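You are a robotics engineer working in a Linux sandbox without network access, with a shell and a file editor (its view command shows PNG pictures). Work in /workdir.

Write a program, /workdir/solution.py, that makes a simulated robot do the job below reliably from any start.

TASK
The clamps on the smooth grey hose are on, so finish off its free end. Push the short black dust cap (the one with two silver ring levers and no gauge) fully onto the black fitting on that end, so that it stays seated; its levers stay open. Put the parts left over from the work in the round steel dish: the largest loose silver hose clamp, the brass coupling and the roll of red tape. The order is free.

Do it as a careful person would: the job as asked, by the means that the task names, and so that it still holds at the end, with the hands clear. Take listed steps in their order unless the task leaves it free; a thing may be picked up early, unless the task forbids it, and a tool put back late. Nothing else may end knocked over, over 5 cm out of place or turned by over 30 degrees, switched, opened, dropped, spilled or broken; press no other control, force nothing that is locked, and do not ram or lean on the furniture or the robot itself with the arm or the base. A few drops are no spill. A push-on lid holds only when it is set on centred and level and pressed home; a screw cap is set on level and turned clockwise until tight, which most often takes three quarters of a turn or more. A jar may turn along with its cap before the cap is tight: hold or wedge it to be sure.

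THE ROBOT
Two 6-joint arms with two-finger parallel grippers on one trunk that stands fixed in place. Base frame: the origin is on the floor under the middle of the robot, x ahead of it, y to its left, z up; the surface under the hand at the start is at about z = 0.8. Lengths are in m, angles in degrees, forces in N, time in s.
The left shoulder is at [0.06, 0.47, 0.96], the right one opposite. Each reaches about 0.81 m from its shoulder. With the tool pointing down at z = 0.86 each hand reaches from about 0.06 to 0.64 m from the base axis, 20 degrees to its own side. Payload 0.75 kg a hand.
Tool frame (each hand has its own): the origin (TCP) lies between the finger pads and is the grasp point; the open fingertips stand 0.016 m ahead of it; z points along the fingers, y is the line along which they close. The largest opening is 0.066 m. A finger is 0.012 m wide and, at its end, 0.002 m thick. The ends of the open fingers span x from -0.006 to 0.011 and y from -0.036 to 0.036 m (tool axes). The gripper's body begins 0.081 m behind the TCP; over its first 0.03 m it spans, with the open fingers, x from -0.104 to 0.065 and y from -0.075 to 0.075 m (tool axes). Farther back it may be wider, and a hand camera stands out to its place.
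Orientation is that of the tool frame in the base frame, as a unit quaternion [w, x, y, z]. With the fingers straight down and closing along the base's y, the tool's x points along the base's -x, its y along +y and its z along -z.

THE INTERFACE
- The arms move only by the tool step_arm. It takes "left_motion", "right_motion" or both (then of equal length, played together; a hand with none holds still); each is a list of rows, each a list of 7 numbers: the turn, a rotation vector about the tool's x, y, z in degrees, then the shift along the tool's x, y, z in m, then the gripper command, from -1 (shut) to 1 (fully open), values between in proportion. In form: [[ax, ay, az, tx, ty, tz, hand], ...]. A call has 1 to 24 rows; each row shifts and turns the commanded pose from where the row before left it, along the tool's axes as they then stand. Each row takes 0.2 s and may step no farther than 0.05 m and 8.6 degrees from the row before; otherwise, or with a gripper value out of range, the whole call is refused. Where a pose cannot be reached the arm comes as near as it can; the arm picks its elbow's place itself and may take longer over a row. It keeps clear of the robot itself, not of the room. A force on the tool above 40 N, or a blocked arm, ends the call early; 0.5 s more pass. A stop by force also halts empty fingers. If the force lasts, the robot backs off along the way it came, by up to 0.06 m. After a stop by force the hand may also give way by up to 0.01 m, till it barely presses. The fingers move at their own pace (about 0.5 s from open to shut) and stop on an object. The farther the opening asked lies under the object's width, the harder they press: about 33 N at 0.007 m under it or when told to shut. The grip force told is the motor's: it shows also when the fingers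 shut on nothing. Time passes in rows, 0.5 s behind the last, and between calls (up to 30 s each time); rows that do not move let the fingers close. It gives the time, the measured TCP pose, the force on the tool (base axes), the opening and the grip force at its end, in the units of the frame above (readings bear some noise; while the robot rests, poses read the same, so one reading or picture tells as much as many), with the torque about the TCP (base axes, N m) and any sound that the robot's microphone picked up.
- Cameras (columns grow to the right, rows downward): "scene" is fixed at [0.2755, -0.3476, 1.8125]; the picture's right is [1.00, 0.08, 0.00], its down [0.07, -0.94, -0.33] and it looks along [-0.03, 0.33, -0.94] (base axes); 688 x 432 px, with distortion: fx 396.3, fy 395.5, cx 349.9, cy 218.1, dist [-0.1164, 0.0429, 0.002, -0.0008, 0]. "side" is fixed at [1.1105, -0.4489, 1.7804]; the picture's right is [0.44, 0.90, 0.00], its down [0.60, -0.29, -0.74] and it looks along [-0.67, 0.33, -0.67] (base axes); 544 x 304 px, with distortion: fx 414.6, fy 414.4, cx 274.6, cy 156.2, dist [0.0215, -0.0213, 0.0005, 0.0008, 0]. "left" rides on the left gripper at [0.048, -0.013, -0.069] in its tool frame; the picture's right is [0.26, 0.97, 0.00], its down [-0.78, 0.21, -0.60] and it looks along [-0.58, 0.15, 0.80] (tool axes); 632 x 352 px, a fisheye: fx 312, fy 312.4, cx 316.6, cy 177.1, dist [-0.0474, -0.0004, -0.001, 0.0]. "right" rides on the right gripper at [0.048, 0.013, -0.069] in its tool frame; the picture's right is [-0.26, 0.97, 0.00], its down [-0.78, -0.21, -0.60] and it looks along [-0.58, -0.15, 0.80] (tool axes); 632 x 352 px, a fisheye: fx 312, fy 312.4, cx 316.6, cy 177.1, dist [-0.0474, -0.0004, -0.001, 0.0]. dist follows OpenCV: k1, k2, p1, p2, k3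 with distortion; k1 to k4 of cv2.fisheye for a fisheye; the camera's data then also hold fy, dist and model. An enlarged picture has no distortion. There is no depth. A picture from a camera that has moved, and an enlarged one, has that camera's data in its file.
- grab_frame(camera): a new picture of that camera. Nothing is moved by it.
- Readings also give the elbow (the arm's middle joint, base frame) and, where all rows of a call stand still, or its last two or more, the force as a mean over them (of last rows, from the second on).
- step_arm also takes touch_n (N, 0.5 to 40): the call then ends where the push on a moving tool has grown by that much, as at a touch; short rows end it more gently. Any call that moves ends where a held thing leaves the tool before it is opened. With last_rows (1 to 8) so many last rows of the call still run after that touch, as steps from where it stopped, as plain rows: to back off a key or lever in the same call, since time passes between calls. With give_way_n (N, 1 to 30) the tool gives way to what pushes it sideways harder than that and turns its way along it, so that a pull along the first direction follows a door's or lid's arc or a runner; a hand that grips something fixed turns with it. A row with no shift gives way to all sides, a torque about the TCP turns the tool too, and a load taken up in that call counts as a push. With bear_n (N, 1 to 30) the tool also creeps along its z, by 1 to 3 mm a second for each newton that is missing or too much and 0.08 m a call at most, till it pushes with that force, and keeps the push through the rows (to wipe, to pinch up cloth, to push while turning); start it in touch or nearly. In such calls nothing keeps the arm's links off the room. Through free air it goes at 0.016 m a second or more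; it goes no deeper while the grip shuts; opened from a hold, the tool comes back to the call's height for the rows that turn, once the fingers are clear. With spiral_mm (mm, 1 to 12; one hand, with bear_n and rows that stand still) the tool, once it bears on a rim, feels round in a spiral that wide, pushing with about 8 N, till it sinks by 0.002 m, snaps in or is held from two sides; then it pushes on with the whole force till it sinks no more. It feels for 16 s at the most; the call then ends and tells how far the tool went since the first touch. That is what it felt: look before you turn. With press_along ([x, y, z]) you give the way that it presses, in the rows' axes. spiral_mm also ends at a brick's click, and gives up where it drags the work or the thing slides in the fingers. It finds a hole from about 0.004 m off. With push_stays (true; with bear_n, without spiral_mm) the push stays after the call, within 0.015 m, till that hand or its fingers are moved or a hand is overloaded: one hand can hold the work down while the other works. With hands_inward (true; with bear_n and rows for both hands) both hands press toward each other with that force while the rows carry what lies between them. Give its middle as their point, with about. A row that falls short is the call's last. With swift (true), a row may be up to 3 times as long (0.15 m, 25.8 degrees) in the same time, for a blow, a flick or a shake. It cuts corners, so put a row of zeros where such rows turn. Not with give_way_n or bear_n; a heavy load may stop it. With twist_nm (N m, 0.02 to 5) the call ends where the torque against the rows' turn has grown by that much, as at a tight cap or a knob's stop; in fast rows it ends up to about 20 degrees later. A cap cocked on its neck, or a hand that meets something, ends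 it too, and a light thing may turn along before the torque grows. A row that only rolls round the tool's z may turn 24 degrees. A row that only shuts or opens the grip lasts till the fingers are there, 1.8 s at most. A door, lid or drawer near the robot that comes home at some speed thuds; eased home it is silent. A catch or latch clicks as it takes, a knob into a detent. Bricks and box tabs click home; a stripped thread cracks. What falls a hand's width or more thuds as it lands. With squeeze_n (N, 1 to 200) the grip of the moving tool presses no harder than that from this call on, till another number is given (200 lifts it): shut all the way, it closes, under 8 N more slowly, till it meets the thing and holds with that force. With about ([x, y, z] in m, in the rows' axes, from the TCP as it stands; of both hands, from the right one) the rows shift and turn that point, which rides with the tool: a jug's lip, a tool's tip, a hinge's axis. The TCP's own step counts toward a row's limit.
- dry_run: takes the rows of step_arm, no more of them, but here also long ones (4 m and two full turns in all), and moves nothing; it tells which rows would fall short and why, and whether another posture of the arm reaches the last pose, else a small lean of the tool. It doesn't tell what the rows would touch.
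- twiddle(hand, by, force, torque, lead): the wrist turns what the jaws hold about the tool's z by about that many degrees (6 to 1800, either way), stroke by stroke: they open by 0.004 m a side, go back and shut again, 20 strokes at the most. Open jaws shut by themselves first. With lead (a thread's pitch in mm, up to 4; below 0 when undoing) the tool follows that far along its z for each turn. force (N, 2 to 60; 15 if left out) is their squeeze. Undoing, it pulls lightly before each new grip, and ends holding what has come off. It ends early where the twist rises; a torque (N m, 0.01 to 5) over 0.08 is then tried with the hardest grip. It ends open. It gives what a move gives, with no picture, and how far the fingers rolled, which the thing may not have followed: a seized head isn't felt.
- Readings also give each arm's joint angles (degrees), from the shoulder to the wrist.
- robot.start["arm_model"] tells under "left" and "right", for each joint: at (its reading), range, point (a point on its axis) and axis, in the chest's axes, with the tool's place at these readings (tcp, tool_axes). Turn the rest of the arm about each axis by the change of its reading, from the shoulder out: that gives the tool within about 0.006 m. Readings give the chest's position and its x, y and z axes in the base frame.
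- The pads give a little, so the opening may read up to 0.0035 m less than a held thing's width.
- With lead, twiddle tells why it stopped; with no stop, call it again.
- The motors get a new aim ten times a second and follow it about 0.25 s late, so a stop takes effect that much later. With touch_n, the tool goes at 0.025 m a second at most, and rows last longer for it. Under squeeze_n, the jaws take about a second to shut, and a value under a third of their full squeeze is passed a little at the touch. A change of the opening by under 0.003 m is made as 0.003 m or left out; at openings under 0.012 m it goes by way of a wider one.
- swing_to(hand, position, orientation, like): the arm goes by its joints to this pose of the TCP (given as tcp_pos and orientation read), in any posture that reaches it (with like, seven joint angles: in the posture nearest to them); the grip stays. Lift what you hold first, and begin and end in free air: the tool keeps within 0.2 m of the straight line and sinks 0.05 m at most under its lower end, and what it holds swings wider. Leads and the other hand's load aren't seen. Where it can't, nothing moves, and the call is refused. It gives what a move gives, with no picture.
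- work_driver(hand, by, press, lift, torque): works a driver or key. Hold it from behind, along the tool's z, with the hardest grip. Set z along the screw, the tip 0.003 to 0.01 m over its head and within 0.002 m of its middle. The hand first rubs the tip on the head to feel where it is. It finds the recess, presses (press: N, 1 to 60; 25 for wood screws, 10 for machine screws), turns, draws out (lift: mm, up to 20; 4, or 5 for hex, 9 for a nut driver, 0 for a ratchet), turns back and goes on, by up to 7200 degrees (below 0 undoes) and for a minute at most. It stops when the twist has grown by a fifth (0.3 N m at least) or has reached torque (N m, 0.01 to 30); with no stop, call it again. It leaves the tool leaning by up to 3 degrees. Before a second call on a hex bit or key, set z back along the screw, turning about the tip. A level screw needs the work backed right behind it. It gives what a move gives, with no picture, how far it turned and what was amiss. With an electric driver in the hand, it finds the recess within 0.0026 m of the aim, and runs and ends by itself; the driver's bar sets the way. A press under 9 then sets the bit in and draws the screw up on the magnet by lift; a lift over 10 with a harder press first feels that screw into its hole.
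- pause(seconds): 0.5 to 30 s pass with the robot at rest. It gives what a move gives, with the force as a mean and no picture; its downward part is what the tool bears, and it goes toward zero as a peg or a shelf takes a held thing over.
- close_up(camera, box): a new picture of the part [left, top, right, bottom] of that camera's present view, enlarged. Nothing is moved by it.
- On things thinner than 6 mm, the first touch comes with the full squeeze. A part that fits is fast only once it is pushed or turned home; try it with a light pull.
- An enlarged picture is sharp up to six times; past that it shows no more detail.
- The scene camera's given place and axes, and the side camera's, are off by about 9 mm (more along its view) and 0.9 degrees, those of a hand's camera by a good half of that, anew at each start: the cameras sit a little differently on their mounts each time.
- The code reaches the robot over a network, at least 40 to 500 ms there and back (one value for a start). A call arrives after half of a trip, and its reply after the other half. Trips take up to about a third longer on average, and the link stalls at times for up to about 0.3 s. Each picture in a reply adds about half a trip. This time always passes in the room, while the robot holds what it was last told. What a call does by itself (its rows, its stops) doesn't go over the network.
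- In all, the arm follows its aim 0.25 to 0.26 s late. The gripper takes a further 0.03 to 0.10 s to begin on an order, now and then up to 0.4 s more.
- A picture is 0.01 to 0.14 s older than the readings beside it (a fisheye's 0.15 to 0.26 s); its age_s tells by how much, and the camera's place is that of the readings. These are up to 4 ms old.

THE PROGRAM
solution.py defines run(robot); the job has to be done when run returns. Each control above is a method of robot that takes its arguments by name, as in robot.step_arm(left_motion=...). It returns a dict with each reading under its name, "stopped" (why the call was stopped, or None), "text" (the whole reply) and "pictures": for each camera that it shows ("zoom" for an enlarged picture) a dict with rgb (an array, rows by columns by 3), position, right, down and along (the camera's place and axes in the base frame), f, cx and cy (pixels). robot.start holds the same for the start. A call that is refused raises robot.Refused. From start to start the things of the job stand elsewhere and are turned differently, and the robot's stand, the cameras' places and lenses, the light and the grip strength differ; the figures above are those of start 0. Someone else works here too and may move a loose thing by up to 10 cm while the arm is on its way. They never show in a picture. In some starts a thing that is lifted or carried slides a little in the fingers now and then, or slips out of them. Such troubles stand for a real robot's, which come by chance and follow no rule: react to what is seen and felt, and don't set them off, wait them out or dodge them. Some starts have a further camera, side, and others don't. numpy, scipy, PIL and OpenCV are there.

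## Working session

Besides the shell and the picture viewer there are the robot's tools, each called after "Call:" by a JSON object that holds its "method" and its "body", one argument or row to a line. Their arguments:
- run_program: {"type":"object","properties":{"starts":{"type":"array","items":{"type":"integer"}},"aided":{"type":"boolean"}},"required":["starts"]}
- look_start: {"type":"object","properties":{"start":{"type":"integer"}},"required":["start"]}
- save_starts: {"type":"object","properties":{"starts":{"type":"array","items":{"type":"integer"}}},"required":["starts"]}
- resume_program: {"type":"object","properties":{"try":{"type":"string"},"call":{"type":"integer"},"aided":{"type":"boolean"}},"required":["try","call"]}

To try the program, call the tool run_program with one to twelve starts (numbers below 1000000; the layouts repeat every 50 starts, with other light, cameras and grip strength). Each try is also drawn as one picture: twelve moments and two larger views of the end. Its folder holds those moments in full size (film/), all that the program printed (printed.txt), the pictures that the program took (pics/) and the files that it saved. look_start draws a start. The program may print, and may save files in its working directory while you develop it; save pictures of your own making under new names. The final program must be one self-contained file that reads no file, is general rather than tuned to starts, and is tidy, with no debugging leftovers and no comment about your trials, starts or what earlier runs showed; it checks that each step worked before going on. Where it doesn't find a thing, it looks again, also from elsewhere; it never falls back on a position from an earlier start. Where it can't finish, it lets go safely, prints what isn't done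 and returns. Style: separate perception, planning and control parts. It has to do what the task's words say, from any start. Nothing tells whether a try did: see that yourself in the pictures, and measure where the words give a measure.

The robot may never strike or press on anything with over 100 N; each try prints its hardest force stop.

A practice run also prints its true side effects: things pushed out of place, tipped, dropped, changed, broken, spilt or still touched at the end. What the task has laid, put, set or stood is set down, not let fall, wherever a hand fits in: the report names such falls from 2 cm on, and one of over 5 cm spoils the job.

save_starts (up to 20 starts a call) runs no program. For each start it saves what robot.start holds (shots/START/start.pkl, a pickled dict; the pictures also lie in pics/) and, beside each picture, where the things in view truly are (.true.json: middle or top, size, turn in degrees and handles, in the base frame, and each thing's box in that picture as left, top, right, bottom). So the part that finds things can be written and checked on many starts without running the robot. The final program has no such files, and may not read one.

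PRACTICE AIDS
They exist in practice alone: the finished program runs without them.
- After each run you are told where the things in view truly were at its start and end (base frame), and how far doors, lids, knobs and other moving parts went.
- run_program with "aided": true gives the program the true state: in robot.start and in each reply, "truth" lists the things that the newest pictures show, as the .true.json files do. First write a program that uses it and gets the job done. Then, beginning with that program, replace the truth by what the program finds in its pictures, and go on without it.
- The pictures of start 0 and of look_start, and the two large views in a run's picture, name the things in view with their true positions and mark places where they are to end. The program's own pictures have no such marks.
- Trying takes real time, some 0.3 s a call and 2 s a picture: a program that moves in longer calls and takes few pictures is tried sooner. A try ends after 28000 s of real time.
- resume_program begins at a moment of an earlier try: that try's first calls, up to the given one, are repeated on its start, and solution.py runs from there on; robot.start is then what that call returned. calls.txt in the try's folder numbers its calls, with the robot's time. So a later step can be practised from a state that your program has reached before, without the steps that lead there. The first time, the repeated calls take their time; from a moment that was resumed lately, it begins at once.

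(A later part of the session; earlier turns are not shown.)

View /workdir/v/a.png

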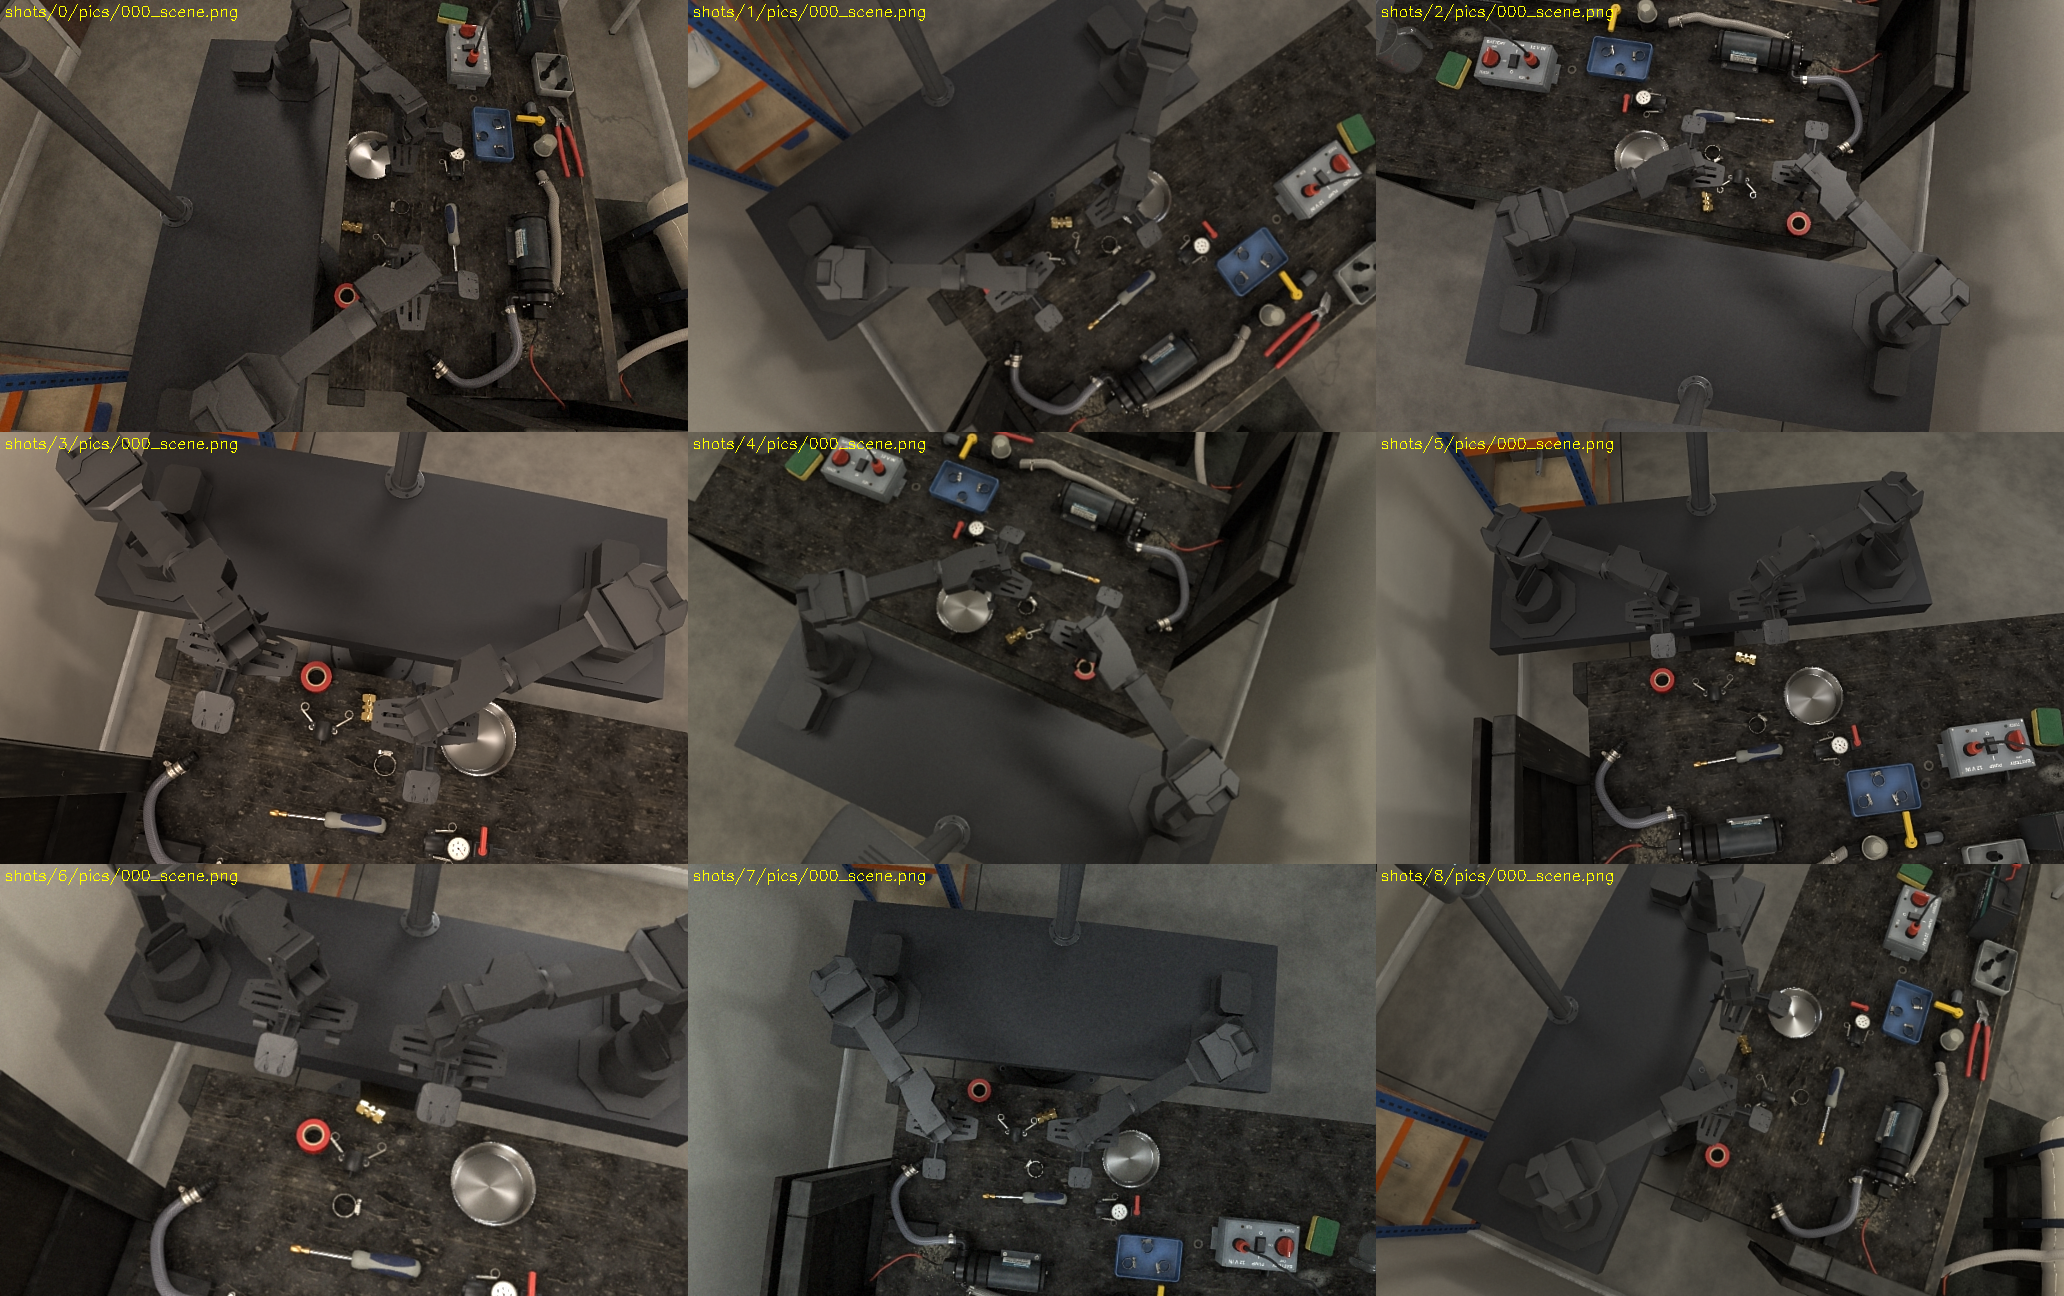

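View /workdir/v/b.png

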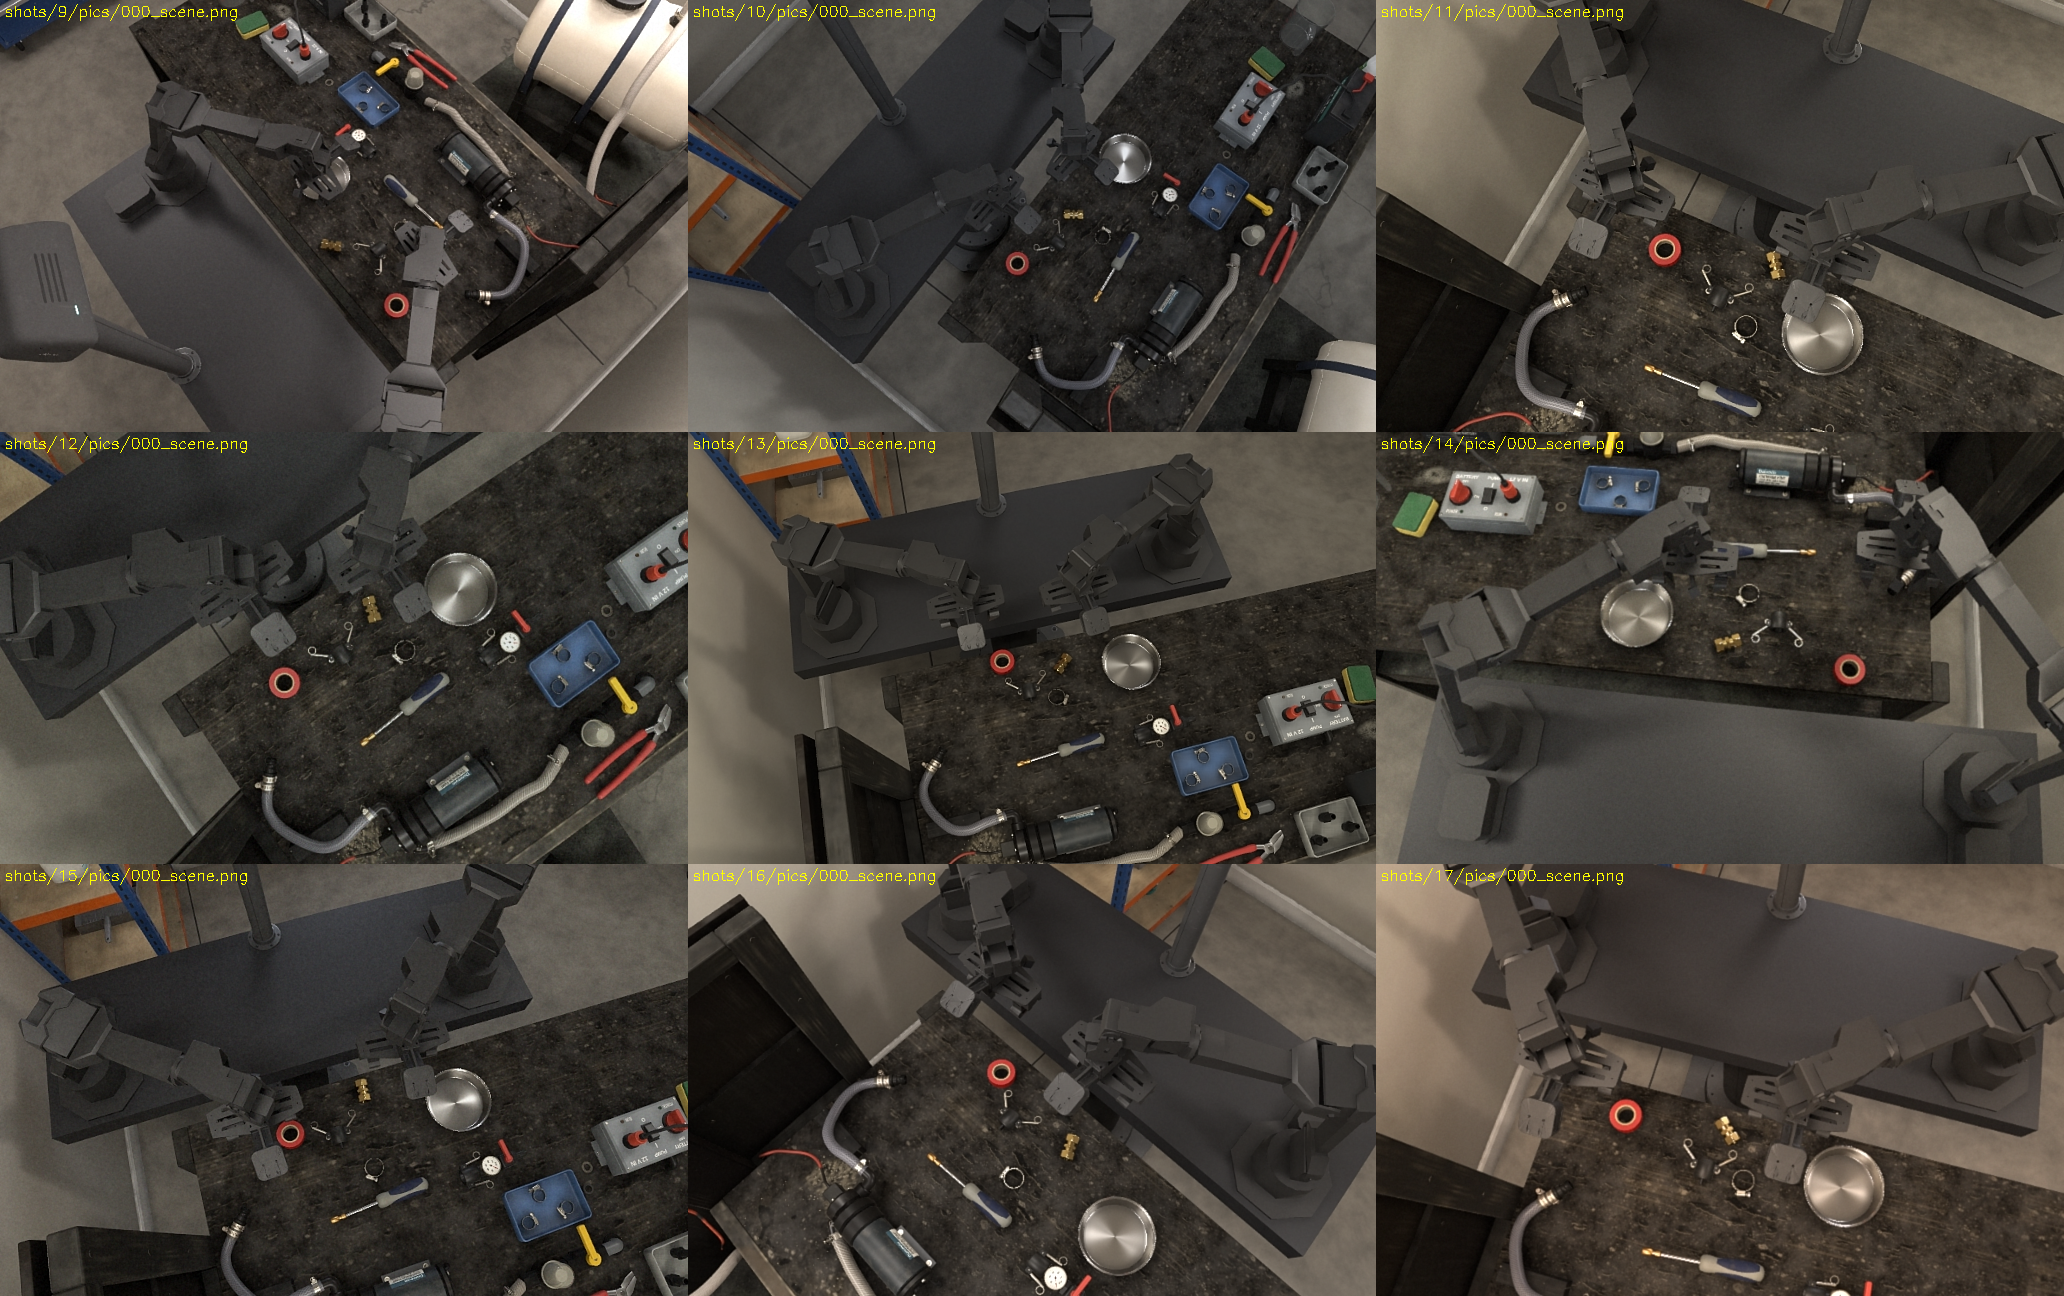

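```bash
cd /workdir; cat > tools/stat.py <<'E'
import json,glob,pickle,numpy as np
def truth(s):
    T={}
    for f in glob.glob(f'shots/{s}/pics/*.true.json'):
        for t in json.load(open(f))['things']: T[t['name']]=t
    return T
if __name__=='__main__':
    A={s:truth(s) for s in range(40)}
    names=sorted({n for T in A.values() for n in T})
    print(names)
    for n in ['cam adapter','dust cap','wide hose clamp','brass coupling','insulating tape','steel parts dish']:
        print(n)
        for s in A:
            t=A[s].get(n)
            if t: print('  ',s,t['centre'],t['size'],t['yaw'],t['tilt'],t['foot_top_z'])
E
mv tools/stat.py tools/tstat.py; python3 tools/tstat.py
```

```text
['brass coupling', 'cam adapter', 'dust cap', 'dust cap first cam lever', 'dust cap second cam lever', 'gauge coupler', 'gauge coupler first cam lever', 'gauge coupler second cam lever', 'hose clamp', 'insulating tape', 'nut driver', 'outlet hose', 'pump outlet clamp screw', 'rear clamp screw', 'spare clamp screw', 'steel parts dish', 'test valve lever', 'timber offcut', 'wide clamp screw', 'wide hose clamp']
cam adapter
   0 [0.478, -0.331, 0.817] [0.039, 0.036, 0.066] -132.0 87 [0.795, 0.839]
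   1 [0.478, -0.231, 0.817] [0.039, 0.036, 0.066] -132.0 87 [0.795, 0.839]
   2 [0.478, -0.281, 0.817] [0.039, 0.036, 0.066] -132.0 87 [0.795, 0.839]
   3 [0.478, -0.331, 0.817] [0.039, 0.036, 0.066] -132.0 87 [0.795, 0.839]
   4 [0.478, -0.281, 0.817] [0.039, 0.036, 0.066] -132.0 87 [0.795, 0.839]
   5 [0.478, -0.281, 0.817] [0.039, 0.036, 0.066] -132.0 87 [0.795, 0.839]
   6 [0.478, -0.281, 0.817] [0.039, 0.036, 0.066] -132.0 87 [0.795, 0.839]
   7 [0.478, -0.331, 0.817] [0.039, 0.036, 0.066] -132.0 87 [0.795, 0.839]
   8 [0.528, -0.281, 0.817] [0.039, 0.036, 0.066] -132.0 87 [0.795, 0.839]
   9 [0.478, -0.331, 0.817] [0.039, 0.036, 0.066] -132.0 87 [0.795, 0.839]
   10 [0.528, -0.281, 0.817] [0.039, 0.036, 0.066] -132.0 87 [0.795, 0.839]
   11 [0.528, -0.281, 0.817] [0.039, 0.036, 0.066] -132.0 87 [0.795, 0.839]
   12 [0.528, -0.281, 0.817] [0.039, 0.036, 0.066] -132.0 87 [0.795, 0.839]
   13 [0.478, -0.28, 0.817] [0.039, 0.036, 0.066] -132.0 87 [0.795, 0.839]
   14 [0.478, -0.331, 0.817] [0.039, 0.036, 0.066] -132.0 87 [0.795, 0.839]
   15 [0.478, -0.23, 0.817] [0.039, 0.036, 0.066] -132.0 87 [0.795, 0.839]
   16 [0.478, -0.281, 0.817] [0.039, 0.036, 0.066] -132.0 87 [0.795, 0.839]
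   17 [0.528, -0.281, 0.817] [0.039, 0.036, 0.066] -132.0 87 [0.795, 0.839]
   18 [0.478, -0.281, 0.817] [0.039, 0.036, 0.066] -132.0 87 [0.795, 0.839]
   19 [0.478, -0.331, 0.817] [0.039, 0.036, 0.066] -132.0 87 [0.795, 0.839]
   20 [0.528, -0.33, 0.817] [0.039, 0.036, 0.066] -132.0 87 [0.795, 0.839]
   21 [0.478, -0.281, 0.817] [0.039, 0.036, 0.066] -132.0 87 [0.795, 0.839]
   22 [0.478, -0.231, 0.817] [0.039, 0.036, 0.066] -132.0 87 [0.795, 0.839]
   23 [0.528, -0.231, 0.817] [0.039, 0.036, 0.066] -132.0 87 [0.795, 0.839]
   24 [0.478, -0.331, 0.817] [0.039, 0.036, 0.066] -132.0 87 [0.795, 0.839]
   25 [0.528, -0.331, 0.817] [0.039, 0.036, 0.066] -132.0 87 [0.795, 0.839]
   26 [0.478, -0.28, 0.817] [0.039, 0.036, 0.066] -132.0 87 [0.795, 0.839]
   27 [0.478, -0.331, 0.817] [0.039, 0.036, 0.066] -132.0 87 [0.795, 0.839]
   28 [0.478, -0.281, 0.817] [0.039, 0.036, 0.066] -132.0 87 [0.795, 0.839]
   29 [0.478, -0.231, 0.817] [0.039, 0.036, 0.066] -132.0 87 [0.795, 0.839]
   30 [0.478, -0.331, 0.817] [0.039, 0.036, 0.066] -132.0 87 [0.795, 0.839]
   31 [0.528, -0.331, 0.817] [0.039, 0.036, 0.066] -132.0 87 [0.795, 0.839]
   32 [0.528, -0.231, 0.817] [0.039, 0.036, 0.066] -132.0 87 [0.795, 0.839]
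   33 [0.528, -0.33, 0.817] [0.039, 0.036, 0.066] -132.0 87 [0.795, 0.839]
   34 [0.528, -0.331, 0.817] [0.039, 0.036, 0.066] -132.0 87 [0.795, 0.839]
   35 [0.528, -0.281, 0.817] [0.039, 0.036, 0.066] -132.0 87 [0.795, 0.839]
   36 [0.478, -0.331, 0.817] [0.039, 0.036, 0.066] -132.0 87 [0.795, 0.839]
   37 [0.528, -0.281, 0.817] [0.039, 0.036, 0.066] -132.0 87 [0.795, 0.839]
   38 [0.478, -0.231, 0.817] [0.039, 0.036, 0.066] -132.0 87 [0.795, 0.839]
   39 [0.478, -0.281, 0.817] [0.039, 0.036, 0.066] -132.0 87 [0.795, 0.839]
dust cap
   0 [0.369, -0.07, 0.818] [0.037, 0.037, 0.048] 90.0 90 [0.8, 0.837]
   1 [0.369, 0.03, 0.818] [0.037, 0.037, 0.048] 90.0 90 [0.8, 0.837]
   2 [0.369, -0.02, 0.818] [0.037, 0.037, 0.048] 90.0 90 [0.8, 0.837]
   3 [0.369, -0.07, 0.818] [0.037, 0.037, 0.048] 90.0 90 [0.8, 0.837]
   4 [0.369, -0.02, 0.818] [0.037, 0.037, 0.048] 90.0 90 [0.8, 0.837]
   5 [0.369, -0.02, 0.818] [0.037, 0.037, 0.048] 90.0 90 [0.8, 0.837]
   6 [0.369, -0.02, 0.818] [0.037, 0.037, 0.048] 90.0 90 [0.8, 0.837]
   7 [0.37, -0.07, 0.818] [0.037, 0.037, 0.048] 90.0 90 [0.8, 0.837]
   8 [0.419, -0.02, 0.818] [0.037, 0.037, 0.048] 90.0 90 [0.8, 0.837]
   9 [0.369, -0.07, 0.818] [0.037, 0.037, 0.048] 90.0 90 [0.8, 0.837]
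   10 [0.419, -0.02, 0.818] [0.037, 0.037, 0.048] 90.0 90 [0.8, 0.837]
   11 [0.419, -0.02, 0.818] [0.037, 0.037, 0.048] 90.0 90 [0.8, 0.837]
   12 [0.419, -0.02, 0.818] [0.037, 0.037, 0.048] 90.0 90 [0.8, 0.837]
   13 [0.369, -0.02, 0.818] [0.037, 0.037, 0.048] 90.0 90 [0.8, 0.837]
   14 [0.369, -0.07, 0.818] [0.037, 0.037, 0.048] 90.0 90 [0.8, 0.837]
   15 [0.369, 0.03, 0.818] [0.037, 0.037, 0.048] 90.0 90 [0.8, 0.837]
   16 [0.369, -0.02, 0.818] [0.037, 0.037, 0.048] 90.0 90 [0.8, 0.837]
   17 [0.419, -0.02, 0.818] [0.037, 0.037, 0.048] 90.0 90 [0.8, 0.837]
   18 [0.369, -0.02, 0.818] [0.037, 0.037, 0.048] 90.0 90 [0.8, 0.837]
   19 [0.369, -0.07, 0.818] [0.037, 0.037, 0.048] 90.0 90 [0.8, 0.837]
   20 [0.419, -0.07, 0.818] [0.037, 0.037, 0.048] 90.0 90 [0.8, 0.837]
   21 [0.369, -0.02, 0.818] [0.037, 0.037, 0.048] 90.0 90 [0.8, 0.837]
   22 [0.369, 0.03, 0.818] [0.037, 0.037, 0.048] 90.0 90 [0.8, 0.837]
   23 [0.419, 0.03, 0.818] [0.037, 0.037, 0.048] 90.0 90 [0.8, 0.837]
   24 [0.369, -0.07, 0.818] [0.037, 0.037, 0.048] 90.0 90 [0.8, 0.837]
   25 [0.419, -0.07, 0.818] [0.037, 0.037, 0.048] 90.0 90 [0.8, 0.837]
   26 [0.369, -0.02, 0.818] [0.037, 0.037, 0.048] 90.0 90 [0.8, 0.837]
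   27 [0.369, -0.07, 0.818] [0.037, 0.037, 0.048] 90.0 90 [0.8, 0.837]
   28 [0.369, -0.02, 0.819] [0.037, 0.037, 0.048] 90.0 90 [0.8, 0.837]
   29 [0.369, 0.03, 0.818] [0.037, 0.037, 0.048] 90.0 90 [0.8, 0.837]
   30 [0.369, -0.07, 0.818] [0.037, 0.037, 0.048] 90.0 90 [0.8, 0.837]
   31 [0.419, -0.07, 0.818] [0.037, 0.037, 0.048] 90.0 90 [0.8, 0.837]
   32 [0.419, 0.03, 0.818] [0.037, 0.037, 0.048] 90.0 90 [0.8, 0.837]
   33 [0.419, -0.07, 0.818] [0.037, 0.037, 0.048] 90.0 90 [0.8, 0.837]
   34 [0.419, -0.07, 0.818] [0.037, 0.037, 0.048] 90.0 90 [0.8, 0.837]
   35 [0.419, -0.02, 0.818] [0.037, 0.037, 0.048] 90.0 90 [0.8, 0.837]
   36 [0.369, -0.07, 0.818] [0.037, 0.037, 0.048] 90.0 90 [0.8, 0.837]
   37 [0.419, -0.02, 0.818] [0.037, 0.037, 0.048] 90.0 90 [0.8, 0.837]
   38 [0.369, 0.03, 0.818] [0.037, 0.037, 0.048] 90.0 90 [0.8, 0.837]
   39 [0.369, -0.02, 0.818] [0.037, 0.037, 0.048] 90.0 90 [0.8, 0.837]
wide hose clamp
   0 [0.384, 0.067, 0.805] [0.05, 0.044, 0.011] 178.0 0 [0.8, 0.811]
   1 [0.396, 0.135, 0.805] [0.05, 0.044, 0.011] 11.0 0 [0.8, 0.811]
   2 [0.42, 0.059, 0.805] [0.05, 0.044, 0.011] -136.0 0 [0.8, 0.811]
   3 [0.402, 0.062, 0.805] [0.05, 0.044, 0.011] -176.0 0 [0.8, 0.811]
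   4 [0.399, 0.062, 0.805] [0.05, 0.044, 0.011] -28.0 0 [0.8, 0.811]
   5 [0.449, 0.082, 0.805] [0.05, 0.044, 0.011] 137.0 0 [0.8, 0.811]
   6 [0.441, -0.014, 0.805] [0.05, 0.044, 0.011] 96.0 0 [0.8, 0.811]
   7 [0.449, -0.012, 0.805] [0.05, 0.044, 0.011] -118.0 0 [0.8, 0.811]
   8 [0.494, 0.014, 0.805] [0.05, 0.044, 0.011] -133.0 0 [0.8, 0.811]
   9 [0.457, -0.061, 0.805] [0.05, 0.044, 0.011] 8.0 0 [0.8, 0.811]
   10 [0.501, 0.074, 0.805] [0.05, 0.044, 0.011] 95.0 0 [0.8, 0.811]
   11 [0.445, 0.048, 0.805] [0.05, 0.044, 0.011] -14.0 0 [0.8, 0.811]
   12 [0.48, 0.089, 0.805] [0.05, 0.044, 0.011] -78.0 0 [0.8, 0.811]
   13 [0.392, 0.05, 0.805] [0.05, 0.044, 0.011] 58.0 0 [0.8, 0.811]
   14 [0.423, -0.001, 0.805] [0.05, 0.044, 0.011] 137.0 0 [0.8, 0.811]
   15 [0.456, 0.083, 0.805] [0.05, 0.044, 0.011] -35.0 0 [0.8, 0.811]
   16 [0.447, 0.07, 0.805] [0.05, 0.044, 0.011] -83.0 0 [0.8, 0.811]
   17 [0.418, 0.057, 0.805] [0.05, 0.044, 0.011] 11.0 0 [0.8, 0.811]
   18 [0.451, 0.085, 0.805] [0.05, 0.044, 0.011] 65.0 0 [0.8, 0.811]
   19 [0.455, 0.015, 0.805] [0.05, 0.044, 0.011] 176.0 0 [0.8, 0.811]
   20 [0.495, 0.054, 0.805] [0.05, 0.044, 0.011] 121.0 0 [0.8, 0.811]
   21 [0.442, 0.033, 0.805] [0.05, 0.044, 0.011] -164.0 0 [0.8, 0.811]
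   22 [0.403, 0.112, 0.805] [0.05, 0.044, 0.011] 29.0 0 [0.8, 0.811]
   23 [0.433, 0.163, 0.805] [0.05, 0.044, 0.011] 10.0 0 [0.8, 0.811]
   24 [0.435, 0.053, 0.805] [0.05, 0.044, 0.011] 16.0 0 [0.8, 0.811]
   25 [0.458, 0.023, 0.805] [0.05, 0.044, 0.011] 15.0 0 [0.8, 0.811]
   26 [0.406, 0.073, 0.805] [0.05, 0.044, 0.011] 119.0 0 [0.8, 0.811]
   27 [0.451, -0.001, 0.805] [0.05, 0.044, 0.011] 153.0 0 [0.8, 0.811]
   28 [0.444, 0.04, 0.805] [0.05, 0.044, 0.011] 54.0 0 [0.8, 0.811]
   29 [0.435, 0.03, 0.805] [0.05, 0.044, 0.011] -88.0 0 [0.8, 0.811]
   30 [0.382, -0.003, 0.805] [0.05, 0.044, 0.011] 136.0 0 [0.8, 0.811]
   31 [0.439, 0.056, 0.805] [0.05, 0.044, 0.011] 138.0 0 [0.8, 0.811]
   32 [0.495, 0.065, 0.805] [0.05, 0.044, 0.011] -78.0 0 [0.8, 0.811]
   33 [0.483, 0.034, 0.805] [0.05, 0.044, 0.011] 97.0 0 [0.8, 0.811]
   34 [0.472, 0.018, 0.805] [0.05, 0.044, 0.011] 48.0 0 [0.8, 0.811]
   35 [0.466, 0.041, 0.805] [0.05, 0.044, 0.011] -174.0 0 [0.8, 0.811]
   36 [0.373, 0.044, 0.805] [0.05, 0.044, 0.011] -104.0 0 [0.8, 0.811]
   37 [0.5, 0.062, 0.805] [0.05, 0.044, 0.011] 61.0 0 [0.8, 0.811]
   38 [0.452, 0.189, 0.805] [0.05, 0.044, 0.011] 67.0 0 [0.8, 0.811]
   39 [0.4, 0.061, 0.805] [0.05, 0.044, 0.011] 46.0 0 [0.8, 0.811]
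brass coupling
   0 [0.259, -0.003, 0.814] [0.052, 0.031, 0.027] -8.0 0 [0.8, 0.827]
   1 [0.273, 0.064, 0.814] [0.052, 0.031, 0.027] -123.0 0 [0.8, 0.827]
   2 [0.286, 0.053, 0.814] [0.052, 0.031, 0.027] -165.0 0 [0.8, 0.827]
   3 [0.301, 0.01, 0.814] [0.052, 0.031, 0.027] -174.0 0 [0.8, 0.827]
   4 [0.31, 0.057, 0.814] [0.052, 0.031, 0.027] 147.0 0 [0.8, 0.827]
   5 [0.275, 0.071, 0.814] [0.052, 0.031, 0.027] -108.0 0 [0.8, 0.827]
   6 [0.259, -0.011, 0.814] [0.052, 0.031, 0.027] 72.0 0 [0.8, 0.827]
   7 [0.306, 0.005, 0.814] [0.052, 0.031, 0.027] 116.0 0 [0.8, 0.827]
   8 [0.301, 0.096, 0.814] [0.052, 0.031, 0.027] -51.0 0 [0.8, 0.827]
   9 [0.274, 0.02, 0.814] [0.052, 0.031, 0.027] -50.0 0 [0.8, 0.827]
   10 [0.399, 0.072, 0.814] [0.052, 0.031, 0.027] 36.0 0 [0.8, 0.827]
   11 [0.311, 0.054, 0.814] [0.052, 0.031, 0.027] -144.0 0 [0.8, 0.827]
   12 [0.371, 0.083, 0.814] [0.052, 0.031, 0.027] 164.0 0 [0.8, 0.827]
   13 [0.309, 0.081, 0.814] [0.052, 0.031, 0.027] -47.0 0 [0.8, 0.827]
   14 [0.307, 0.03, 0.814] [0.052, 0.031, 0.027] -68.0 0 [0.8, 0.827]
   15 [0.277, 0.115, 0.814] [0.052, 0.031, 0.027] -6.0 0 [0.8, 0.827]
   16 [0.32, 0.115, 0.814] [0.052, 0.031, 0.027] 25.0 0 [0.8, 0.827]
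   17 [0.33, 0.002, 0.814] [0.052, 0.031, 0.027] -134.0 0 [0.8, 0.827]
   18 [0.309, 0.071, 0.814] [0.052, 0.031, 0.027] 151.0 0 [0.8, 0.827]
   19 [0.304, 0.027, 0.814] [0.052, 0.031, 0.027] -128.0 0 [0.8, 0.827]
   20 [0.339, 0.038, 0.814] [0.052, 0.031, 0.027] -91.0 0 [0.8, 0.827]
   21 [0.286, 0.057, 0.814] [0.052, 0.031, 0.027] -4.0 0 [0.8, 0.827]
   22 [0.267, 0.132, 0.814] [0.052, 0.031, 0.027] -111.0 0 [0.8, 0.827]
   23 [0.359, 0.122, 0.814] [0.052, 0.031, 0.027] 56.0 0 [0.8, 0.827]
   24 [0.298, -0.04, 0.814] [0.052, 0.031, 0.027] 155.0 0 [0.8, 0.827]
   25 [0.333, -0.046, 0.814] [0.052, 0.031, 0.027] -173.0 0 [0.8, 0.827]
   26 [0.281, 0.118, 0.814] [0.052, 0.031, 0.027] -63.0 0 [0.8, 0.827]
   27 [0.315, 0.009, 0.814] [0.052, 0.031, 0.027] -120.0 0 [0.8, 0.827]
   28 [0.314, 0.047, 0.814] [0.052, 0.031, 0.027] 48.0 0 [0.8, 0.827]
   29 [0.26, 0.132, 0.814] [0.052, 0.031, 0.027] -146.0 0 [0.8, 0.827]
   30 [0.248, 0.037, 0.814] [0.052, 0.031, 0.027] 90.0 0 [0.8, 0.827]
   31 [0.319, -0.034, 0.814] [0.052, 0.031, 0.027] 46.0 0 [0.8, 0.827]
   32 [0.339, 0.056, 0.814] [0.052, 0.031, 0.027] -43.0 0 [0.8, 0.827]
   33 [0.331, -0.037, 0.814] [0.052, 0.031, 0.027] -5.0 0 [0.8, 0.827]
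   34 [0.344, -0.047, 0.814] [0.052, 0.031, 0.027] -64.0 0 [0.8, 0.827]
   35 [0.315, 0.074, 0.814] [0.052, 0.031, 0.027] -71.0 0 [0.8, 0.827]
   36 [0.257, -0.018, 0.814] [0.052, 0.031, 0.027] 66.0 0 [0.8, 0.827]
   37 [0.398, 0.163, 0.814] [0.052, 0.031, 0.027] 174.0 0 [0.8, 0.827]
   38 [0.319, 0.155, 0.814] [0.052, 0.031, 0.027] 7.0 0 [0.8, 0.827]
   39 [0.304, 0.071, 0.814] [0.052, 0.031, 0.027] -149.0 0 [0.8, 0.827]
insulating tape
   0 [0.259, -0.183, 0.809] [0.062, 0.062, 0.019] 72.0 0 [0.8, 0.819]
   1 [0.304, -0.171, 0.809] [0.062, 0.062, 0.019] 28.0 0 [0.8, 0.819]
   2 [0.266, -0.196, 0.809] [0.062, 0.062, 0.019] 14.0 0 [0.8, 0.819]
   3 [0.258, -0.105, 0.809] [0.062, 0.062, 0.019] -96.0 0 [0.8, 0.819]
   4 [0.302, -0.142, 0.809] [0.062, 0.062, 0.019] 115.0 0 [0.8, 0.819]
   5 [0.309, -0.151, 0.809] [0.062, 0.062, 0.019] -164.0 0 [0.8, 0.819]
   6 [0.328, -0.105, 0.809] [0.062, 0.062, 0.019] -157.0 0 [0.8, 0.819]
   7 [0.257, -0.182, 0.809] [0.062, 0.062, 0.019] 2.0 0 [0.8, 0.819]
   8 [0.344, -0.214, 0.809] [0.062, 0.062, 0.019] 38.0 0 [0.8, 0.819]
   9 [0.302, -0.213, 0.809] [0.062, 0.062, 0.019] 177.0 0 [0.8, 0.819]
   10 [0.357, -0.131, 0.809] [0.062, 0.062, 0.019] 110.0 0 [0.8, 0.819]
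   11 [0.37, -0.156, 0.809] [0.062, 0.062, 0.019] 23.0 0 [0.8, 0.819]
   12 [0.394, -0.148, 0.809] [0.062, 0.062, 0.019] 177.0 0 [0.8, 0.819]
   13 [0.266, -0.069, 0.809] [0.062, 0.062, 0.019] -116.0 0 [0.8, 0.819]
   14 [0.277, -0.223, 0.809] [0.062, 0.062, 0.019] 78.0 0 [0.8, 0.819]
   15 [0.325, -0.072, 0.809] [0.062, 0.062, 0.019] 38.0 0 [0.8, 0.819]
   16 [0.296, -0.113, 0.809] [0.062, 0.062, 0.019] 14.0 0 [0.8, 0.819]
   17 [0.35, -0.198, 0.809] [0.062, 0.062, 0.019] -152.0 0 [0.8, 0.819]
   18 [0.268, -0.059, 0.809] [0.062, 0.062, 0.019] -132.0 0 [0.8, 0.819]
   19 [0.26, -0.081, 0.809] [0.062, 0.062, 0.019] -87.0 0 [0.8, 0.819]
   20 [0.337, -0.259, 0.809] [0.062, 0.062, 0.019] -6.0 0 [0.8, 0.819]
   21 [0.275, -0.185, 0.809] [0.062, 0.062, 0.019] -142.0 0 [0.8, 0.819]
   22 [0.356, -0.057, 0.809] [0.062, 0.062, 0.019] 99.0 0 [0.8, 0.819]
   23 [0.353, -0.081, 0.809] [0.062, 0.062, 0.019] -14.0 0 [0.8, 0.819]
   24 [0.291, -0.177, 0.809] [0.062, 0.062, 0.019] -39.0 0 [0.8, 0.819]
   25 [0.324, -0.122, 0.809] [0.062, 0.062, 0.019] 98.0 0 [0.8, 0.819]
   26 [0.29, -0.037, 0.809] [0.062, 0.062, 0.019] 146.0 0 [0.8, 0.819]
   27 [0.26, -0.241, 0.809] [0.062, 0.062, 0.019] 174.0 0 [0.8, 0.819]
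   28 [0.285, -0.053, 0.809] [0.062, 0.062, 0.019] 21.0 0 [0.8, 0.819]
   29 [0.325, -0.168, 0.809] [0.062, 0.062, 0.019] 16.0 0 [0.8, 0.819]
   30 [0.335, -0.16, 0.809] [0.062, 0.062, 0.019] -140.0 0 [0.8, 0.819]
   31 [0.345, -0.153, 0.809] [0.062, 0.062, 0.019] 136.0 0 [0.8, 0.819]
   32 [0.316, -0.137, 0.809] [0.062, 0.062, 0.019] -90.0 0 [0.8, 0.819]
   33 [0.319, -0.163, 0.809] [0.062, 0.062, 0.019] 47.0 0 [0.8, 0.819]
   34 [0.364, -0.235, 0.809] [0.062, 0.062, 0.019] -116.0 0 [0.8, 0.819]
   35 [0.329, -0.205, 0.809] [0.062, 0.062, 0.019] 118.0 0 [0.8, 0.819]
   36 [0.28, -0.193, 0.809] [0.062, 0.062, 0.019] 67.0 0 [0.8, 0.819]
   37 [0.309, -0.013, 0.809] [0.062, 0.062, 0.019] -14.0 0 [0.8, 0.819]
   38 [0.269, 0.024, 0.809] [0.062, 0.062, 0.019] -70.0 0 [0.8, 0.819]
   39 [0.27, -0.167, 0.809] [0.062, 0.062, 0.019] 151.0 0 [0.8, 0.819]
steel parts dish
   0 [0.299, 0.204, 0.821] [0.15, 0.146, 0.042] 78.0 0 [0.8, 0.842]
   1 [0.344, 0.273, 0.821] [0.15, 0.146, 0.042] -71.0 0 [0.8, 0.842]
   2 [0.372, 0.243, 0.821] [0.15, 0.146, 0.042] 2.0 0 [0.8, 0.842]
   3 [0.322, 0.229, 0.821] [0.15, 0.146, 0.042] 62.0 0 [0.8, 0.842]
   4 [0.329, 0.209, 0.821] [0.15, 0.146, 0.042] -179.0 0 [0.8, 0.842]
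   5 [0.399, 0.228, 0.821] [0.15, 0.146, 0.042] -169.0 0 [0.8, 0.842]
   6 [0.35, 0.23, 0.821] [0.15, 0.146, 0.042] 90.0 0 [0.8, 0.842]
   7 [0.395, 0.239, 0.821] [0.15, 0.146, 0.042] 64.0 0 [0.8, 0.842]
   8 [0.4, 0.23, 0.821] [0.15, 0.146, 0.042] 90.0 0 [0.8, 0.842]
   9 [0.379, 0.189, 0.821] [0.15, 0.146, 0.042] 24.0 0 [0.8, 0.842]
   10 [0.423, 0.289, 0.821] [0.15, 0.146, 0.042] 89.0 0 [0.8, 0.842]
   11 [0.399, 0.182, 0.821] [0.15, 0.146, 0.042] 79.0 0 [0.8, 0.842]
   12 [0.441, 0.253, 0.821] [0.15, 0.146, 0.042] 146.0 0 [0.8, 0.842]
   13 [0.351, 0.251, 0.821] [0.15, 0.146, 0.042] -95.0 0 [0.8, 0.842]
   14 [0.347, 0.223, 0.821] [0.15, 0.146, 0.042] -66.0 0 [0.8, 0.842]
   15 [0.37, 0.313, 0.821] [0.15, 0.146, 0.042] 12.0 0 [0.8, 0.842]
   16 [0.394, 0.303, 0.821] [0.15, 0.146, 0.042] -22.0 0 [0.8, 0.842]
   17 [0.381, 0.239, 0.821] [0.15, 0.146, 0.042] 93.0 0 [0.8, 0.842]
   18 [0.346, 0.281, 0.821] [0.15, 0.146, 0.042] -116.0 0 [0.8, 0.842]
   19 [0.379, 0.229, 0.821] [0.15, 0.146, 0.042] -152.0 0 [0.8, 0.842]
   20 [0.425, 0.18, 0.821] [0.15, 0.146, 0.042] -90.0 0 [0.8, 0.842]
   21 [0.367, 0.237, 0.821] [0.15, 0.146, 0.042] 175.0 0 [0.8, 0.842]
   22 [0.38, 0.319, 0.821] [0.15, 0.146, 0.042] -55.0 0 [0.8, 0.842]
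   23 [0.404, 0.34, 0.821] [0.15, 0.146, 0.042] -158.0 0 [0.8, 0.842]
   24 [0.383, 0.197, 0.821] [0.15, 0.146, 0.042] -36.0 0 [0.8, 0.842]
   25 [0.367, 0.164, 0.821] [0.15, 0.146, 0.042] -164.0 0 [0.8, 0.842]
   26 [0.37, 0.287, 0.821] [0.15, 0.146, 0.042] -65.0 0 [0.8, 0.842]
   27 [0.382, 0.195, 0.821] [0.15, 0.146, 0.042] 142.0 0 [0.8, 0.842]
   28 [0.373, 0.243, 0.821] [0.15, 0.146, 0.042] -52.0 0 [0.8, 0.842]
   29 [0.384, 0.281, 0.821] [0.15, 0.146, 0.042] -179.0 0 [0.8, 0.842]
   30 [0.353, 0.209, 0.821] [0.15, 0.146, 0.042] 176.0 0 [0.8, 0.842]
   31 [0.409, 0.194, 0.821] [0.15, 0.146, 0.042] 81.0 0 [0.8, 0.842]
   32 [0.371, 0.21, 0.821] [0.15, 0.146, 0.042] 143.0 0 [0.8, 0.842]
   33 [0.431, 0.185, 0.821] [0.15, 0.146, 0.042] -155.0 0 [0.8, 0.842]
   34 [0.423, 0.19, 0.821] [0.15, 0.146, 0.042] 160.0 0 [0.8, 0.842]
   35 [0.375, 0.222, 0.821] [0.15, 0.146, 0.042] -108.0 0 [0.8, 0.842]
   36 [0.354, 0.214, 0.821] [0.15, 0.146, 0.042] 75.0 0 [0.8, 0.842]
   37 [0.42, 0.3, 0.821] [0.15, 0.146, 0.042] 100.0 0 [0.8, 0.842]
   38 [0.393, 0.339, 0.821] [0.15, 0.146, 0.042] -24.0 0 [0.8, 0.842]
   39 [0.327, 0.265, 0.821] [0.15, 0.146, 0.042] -46.0 0 [0.8, 0.842]
```

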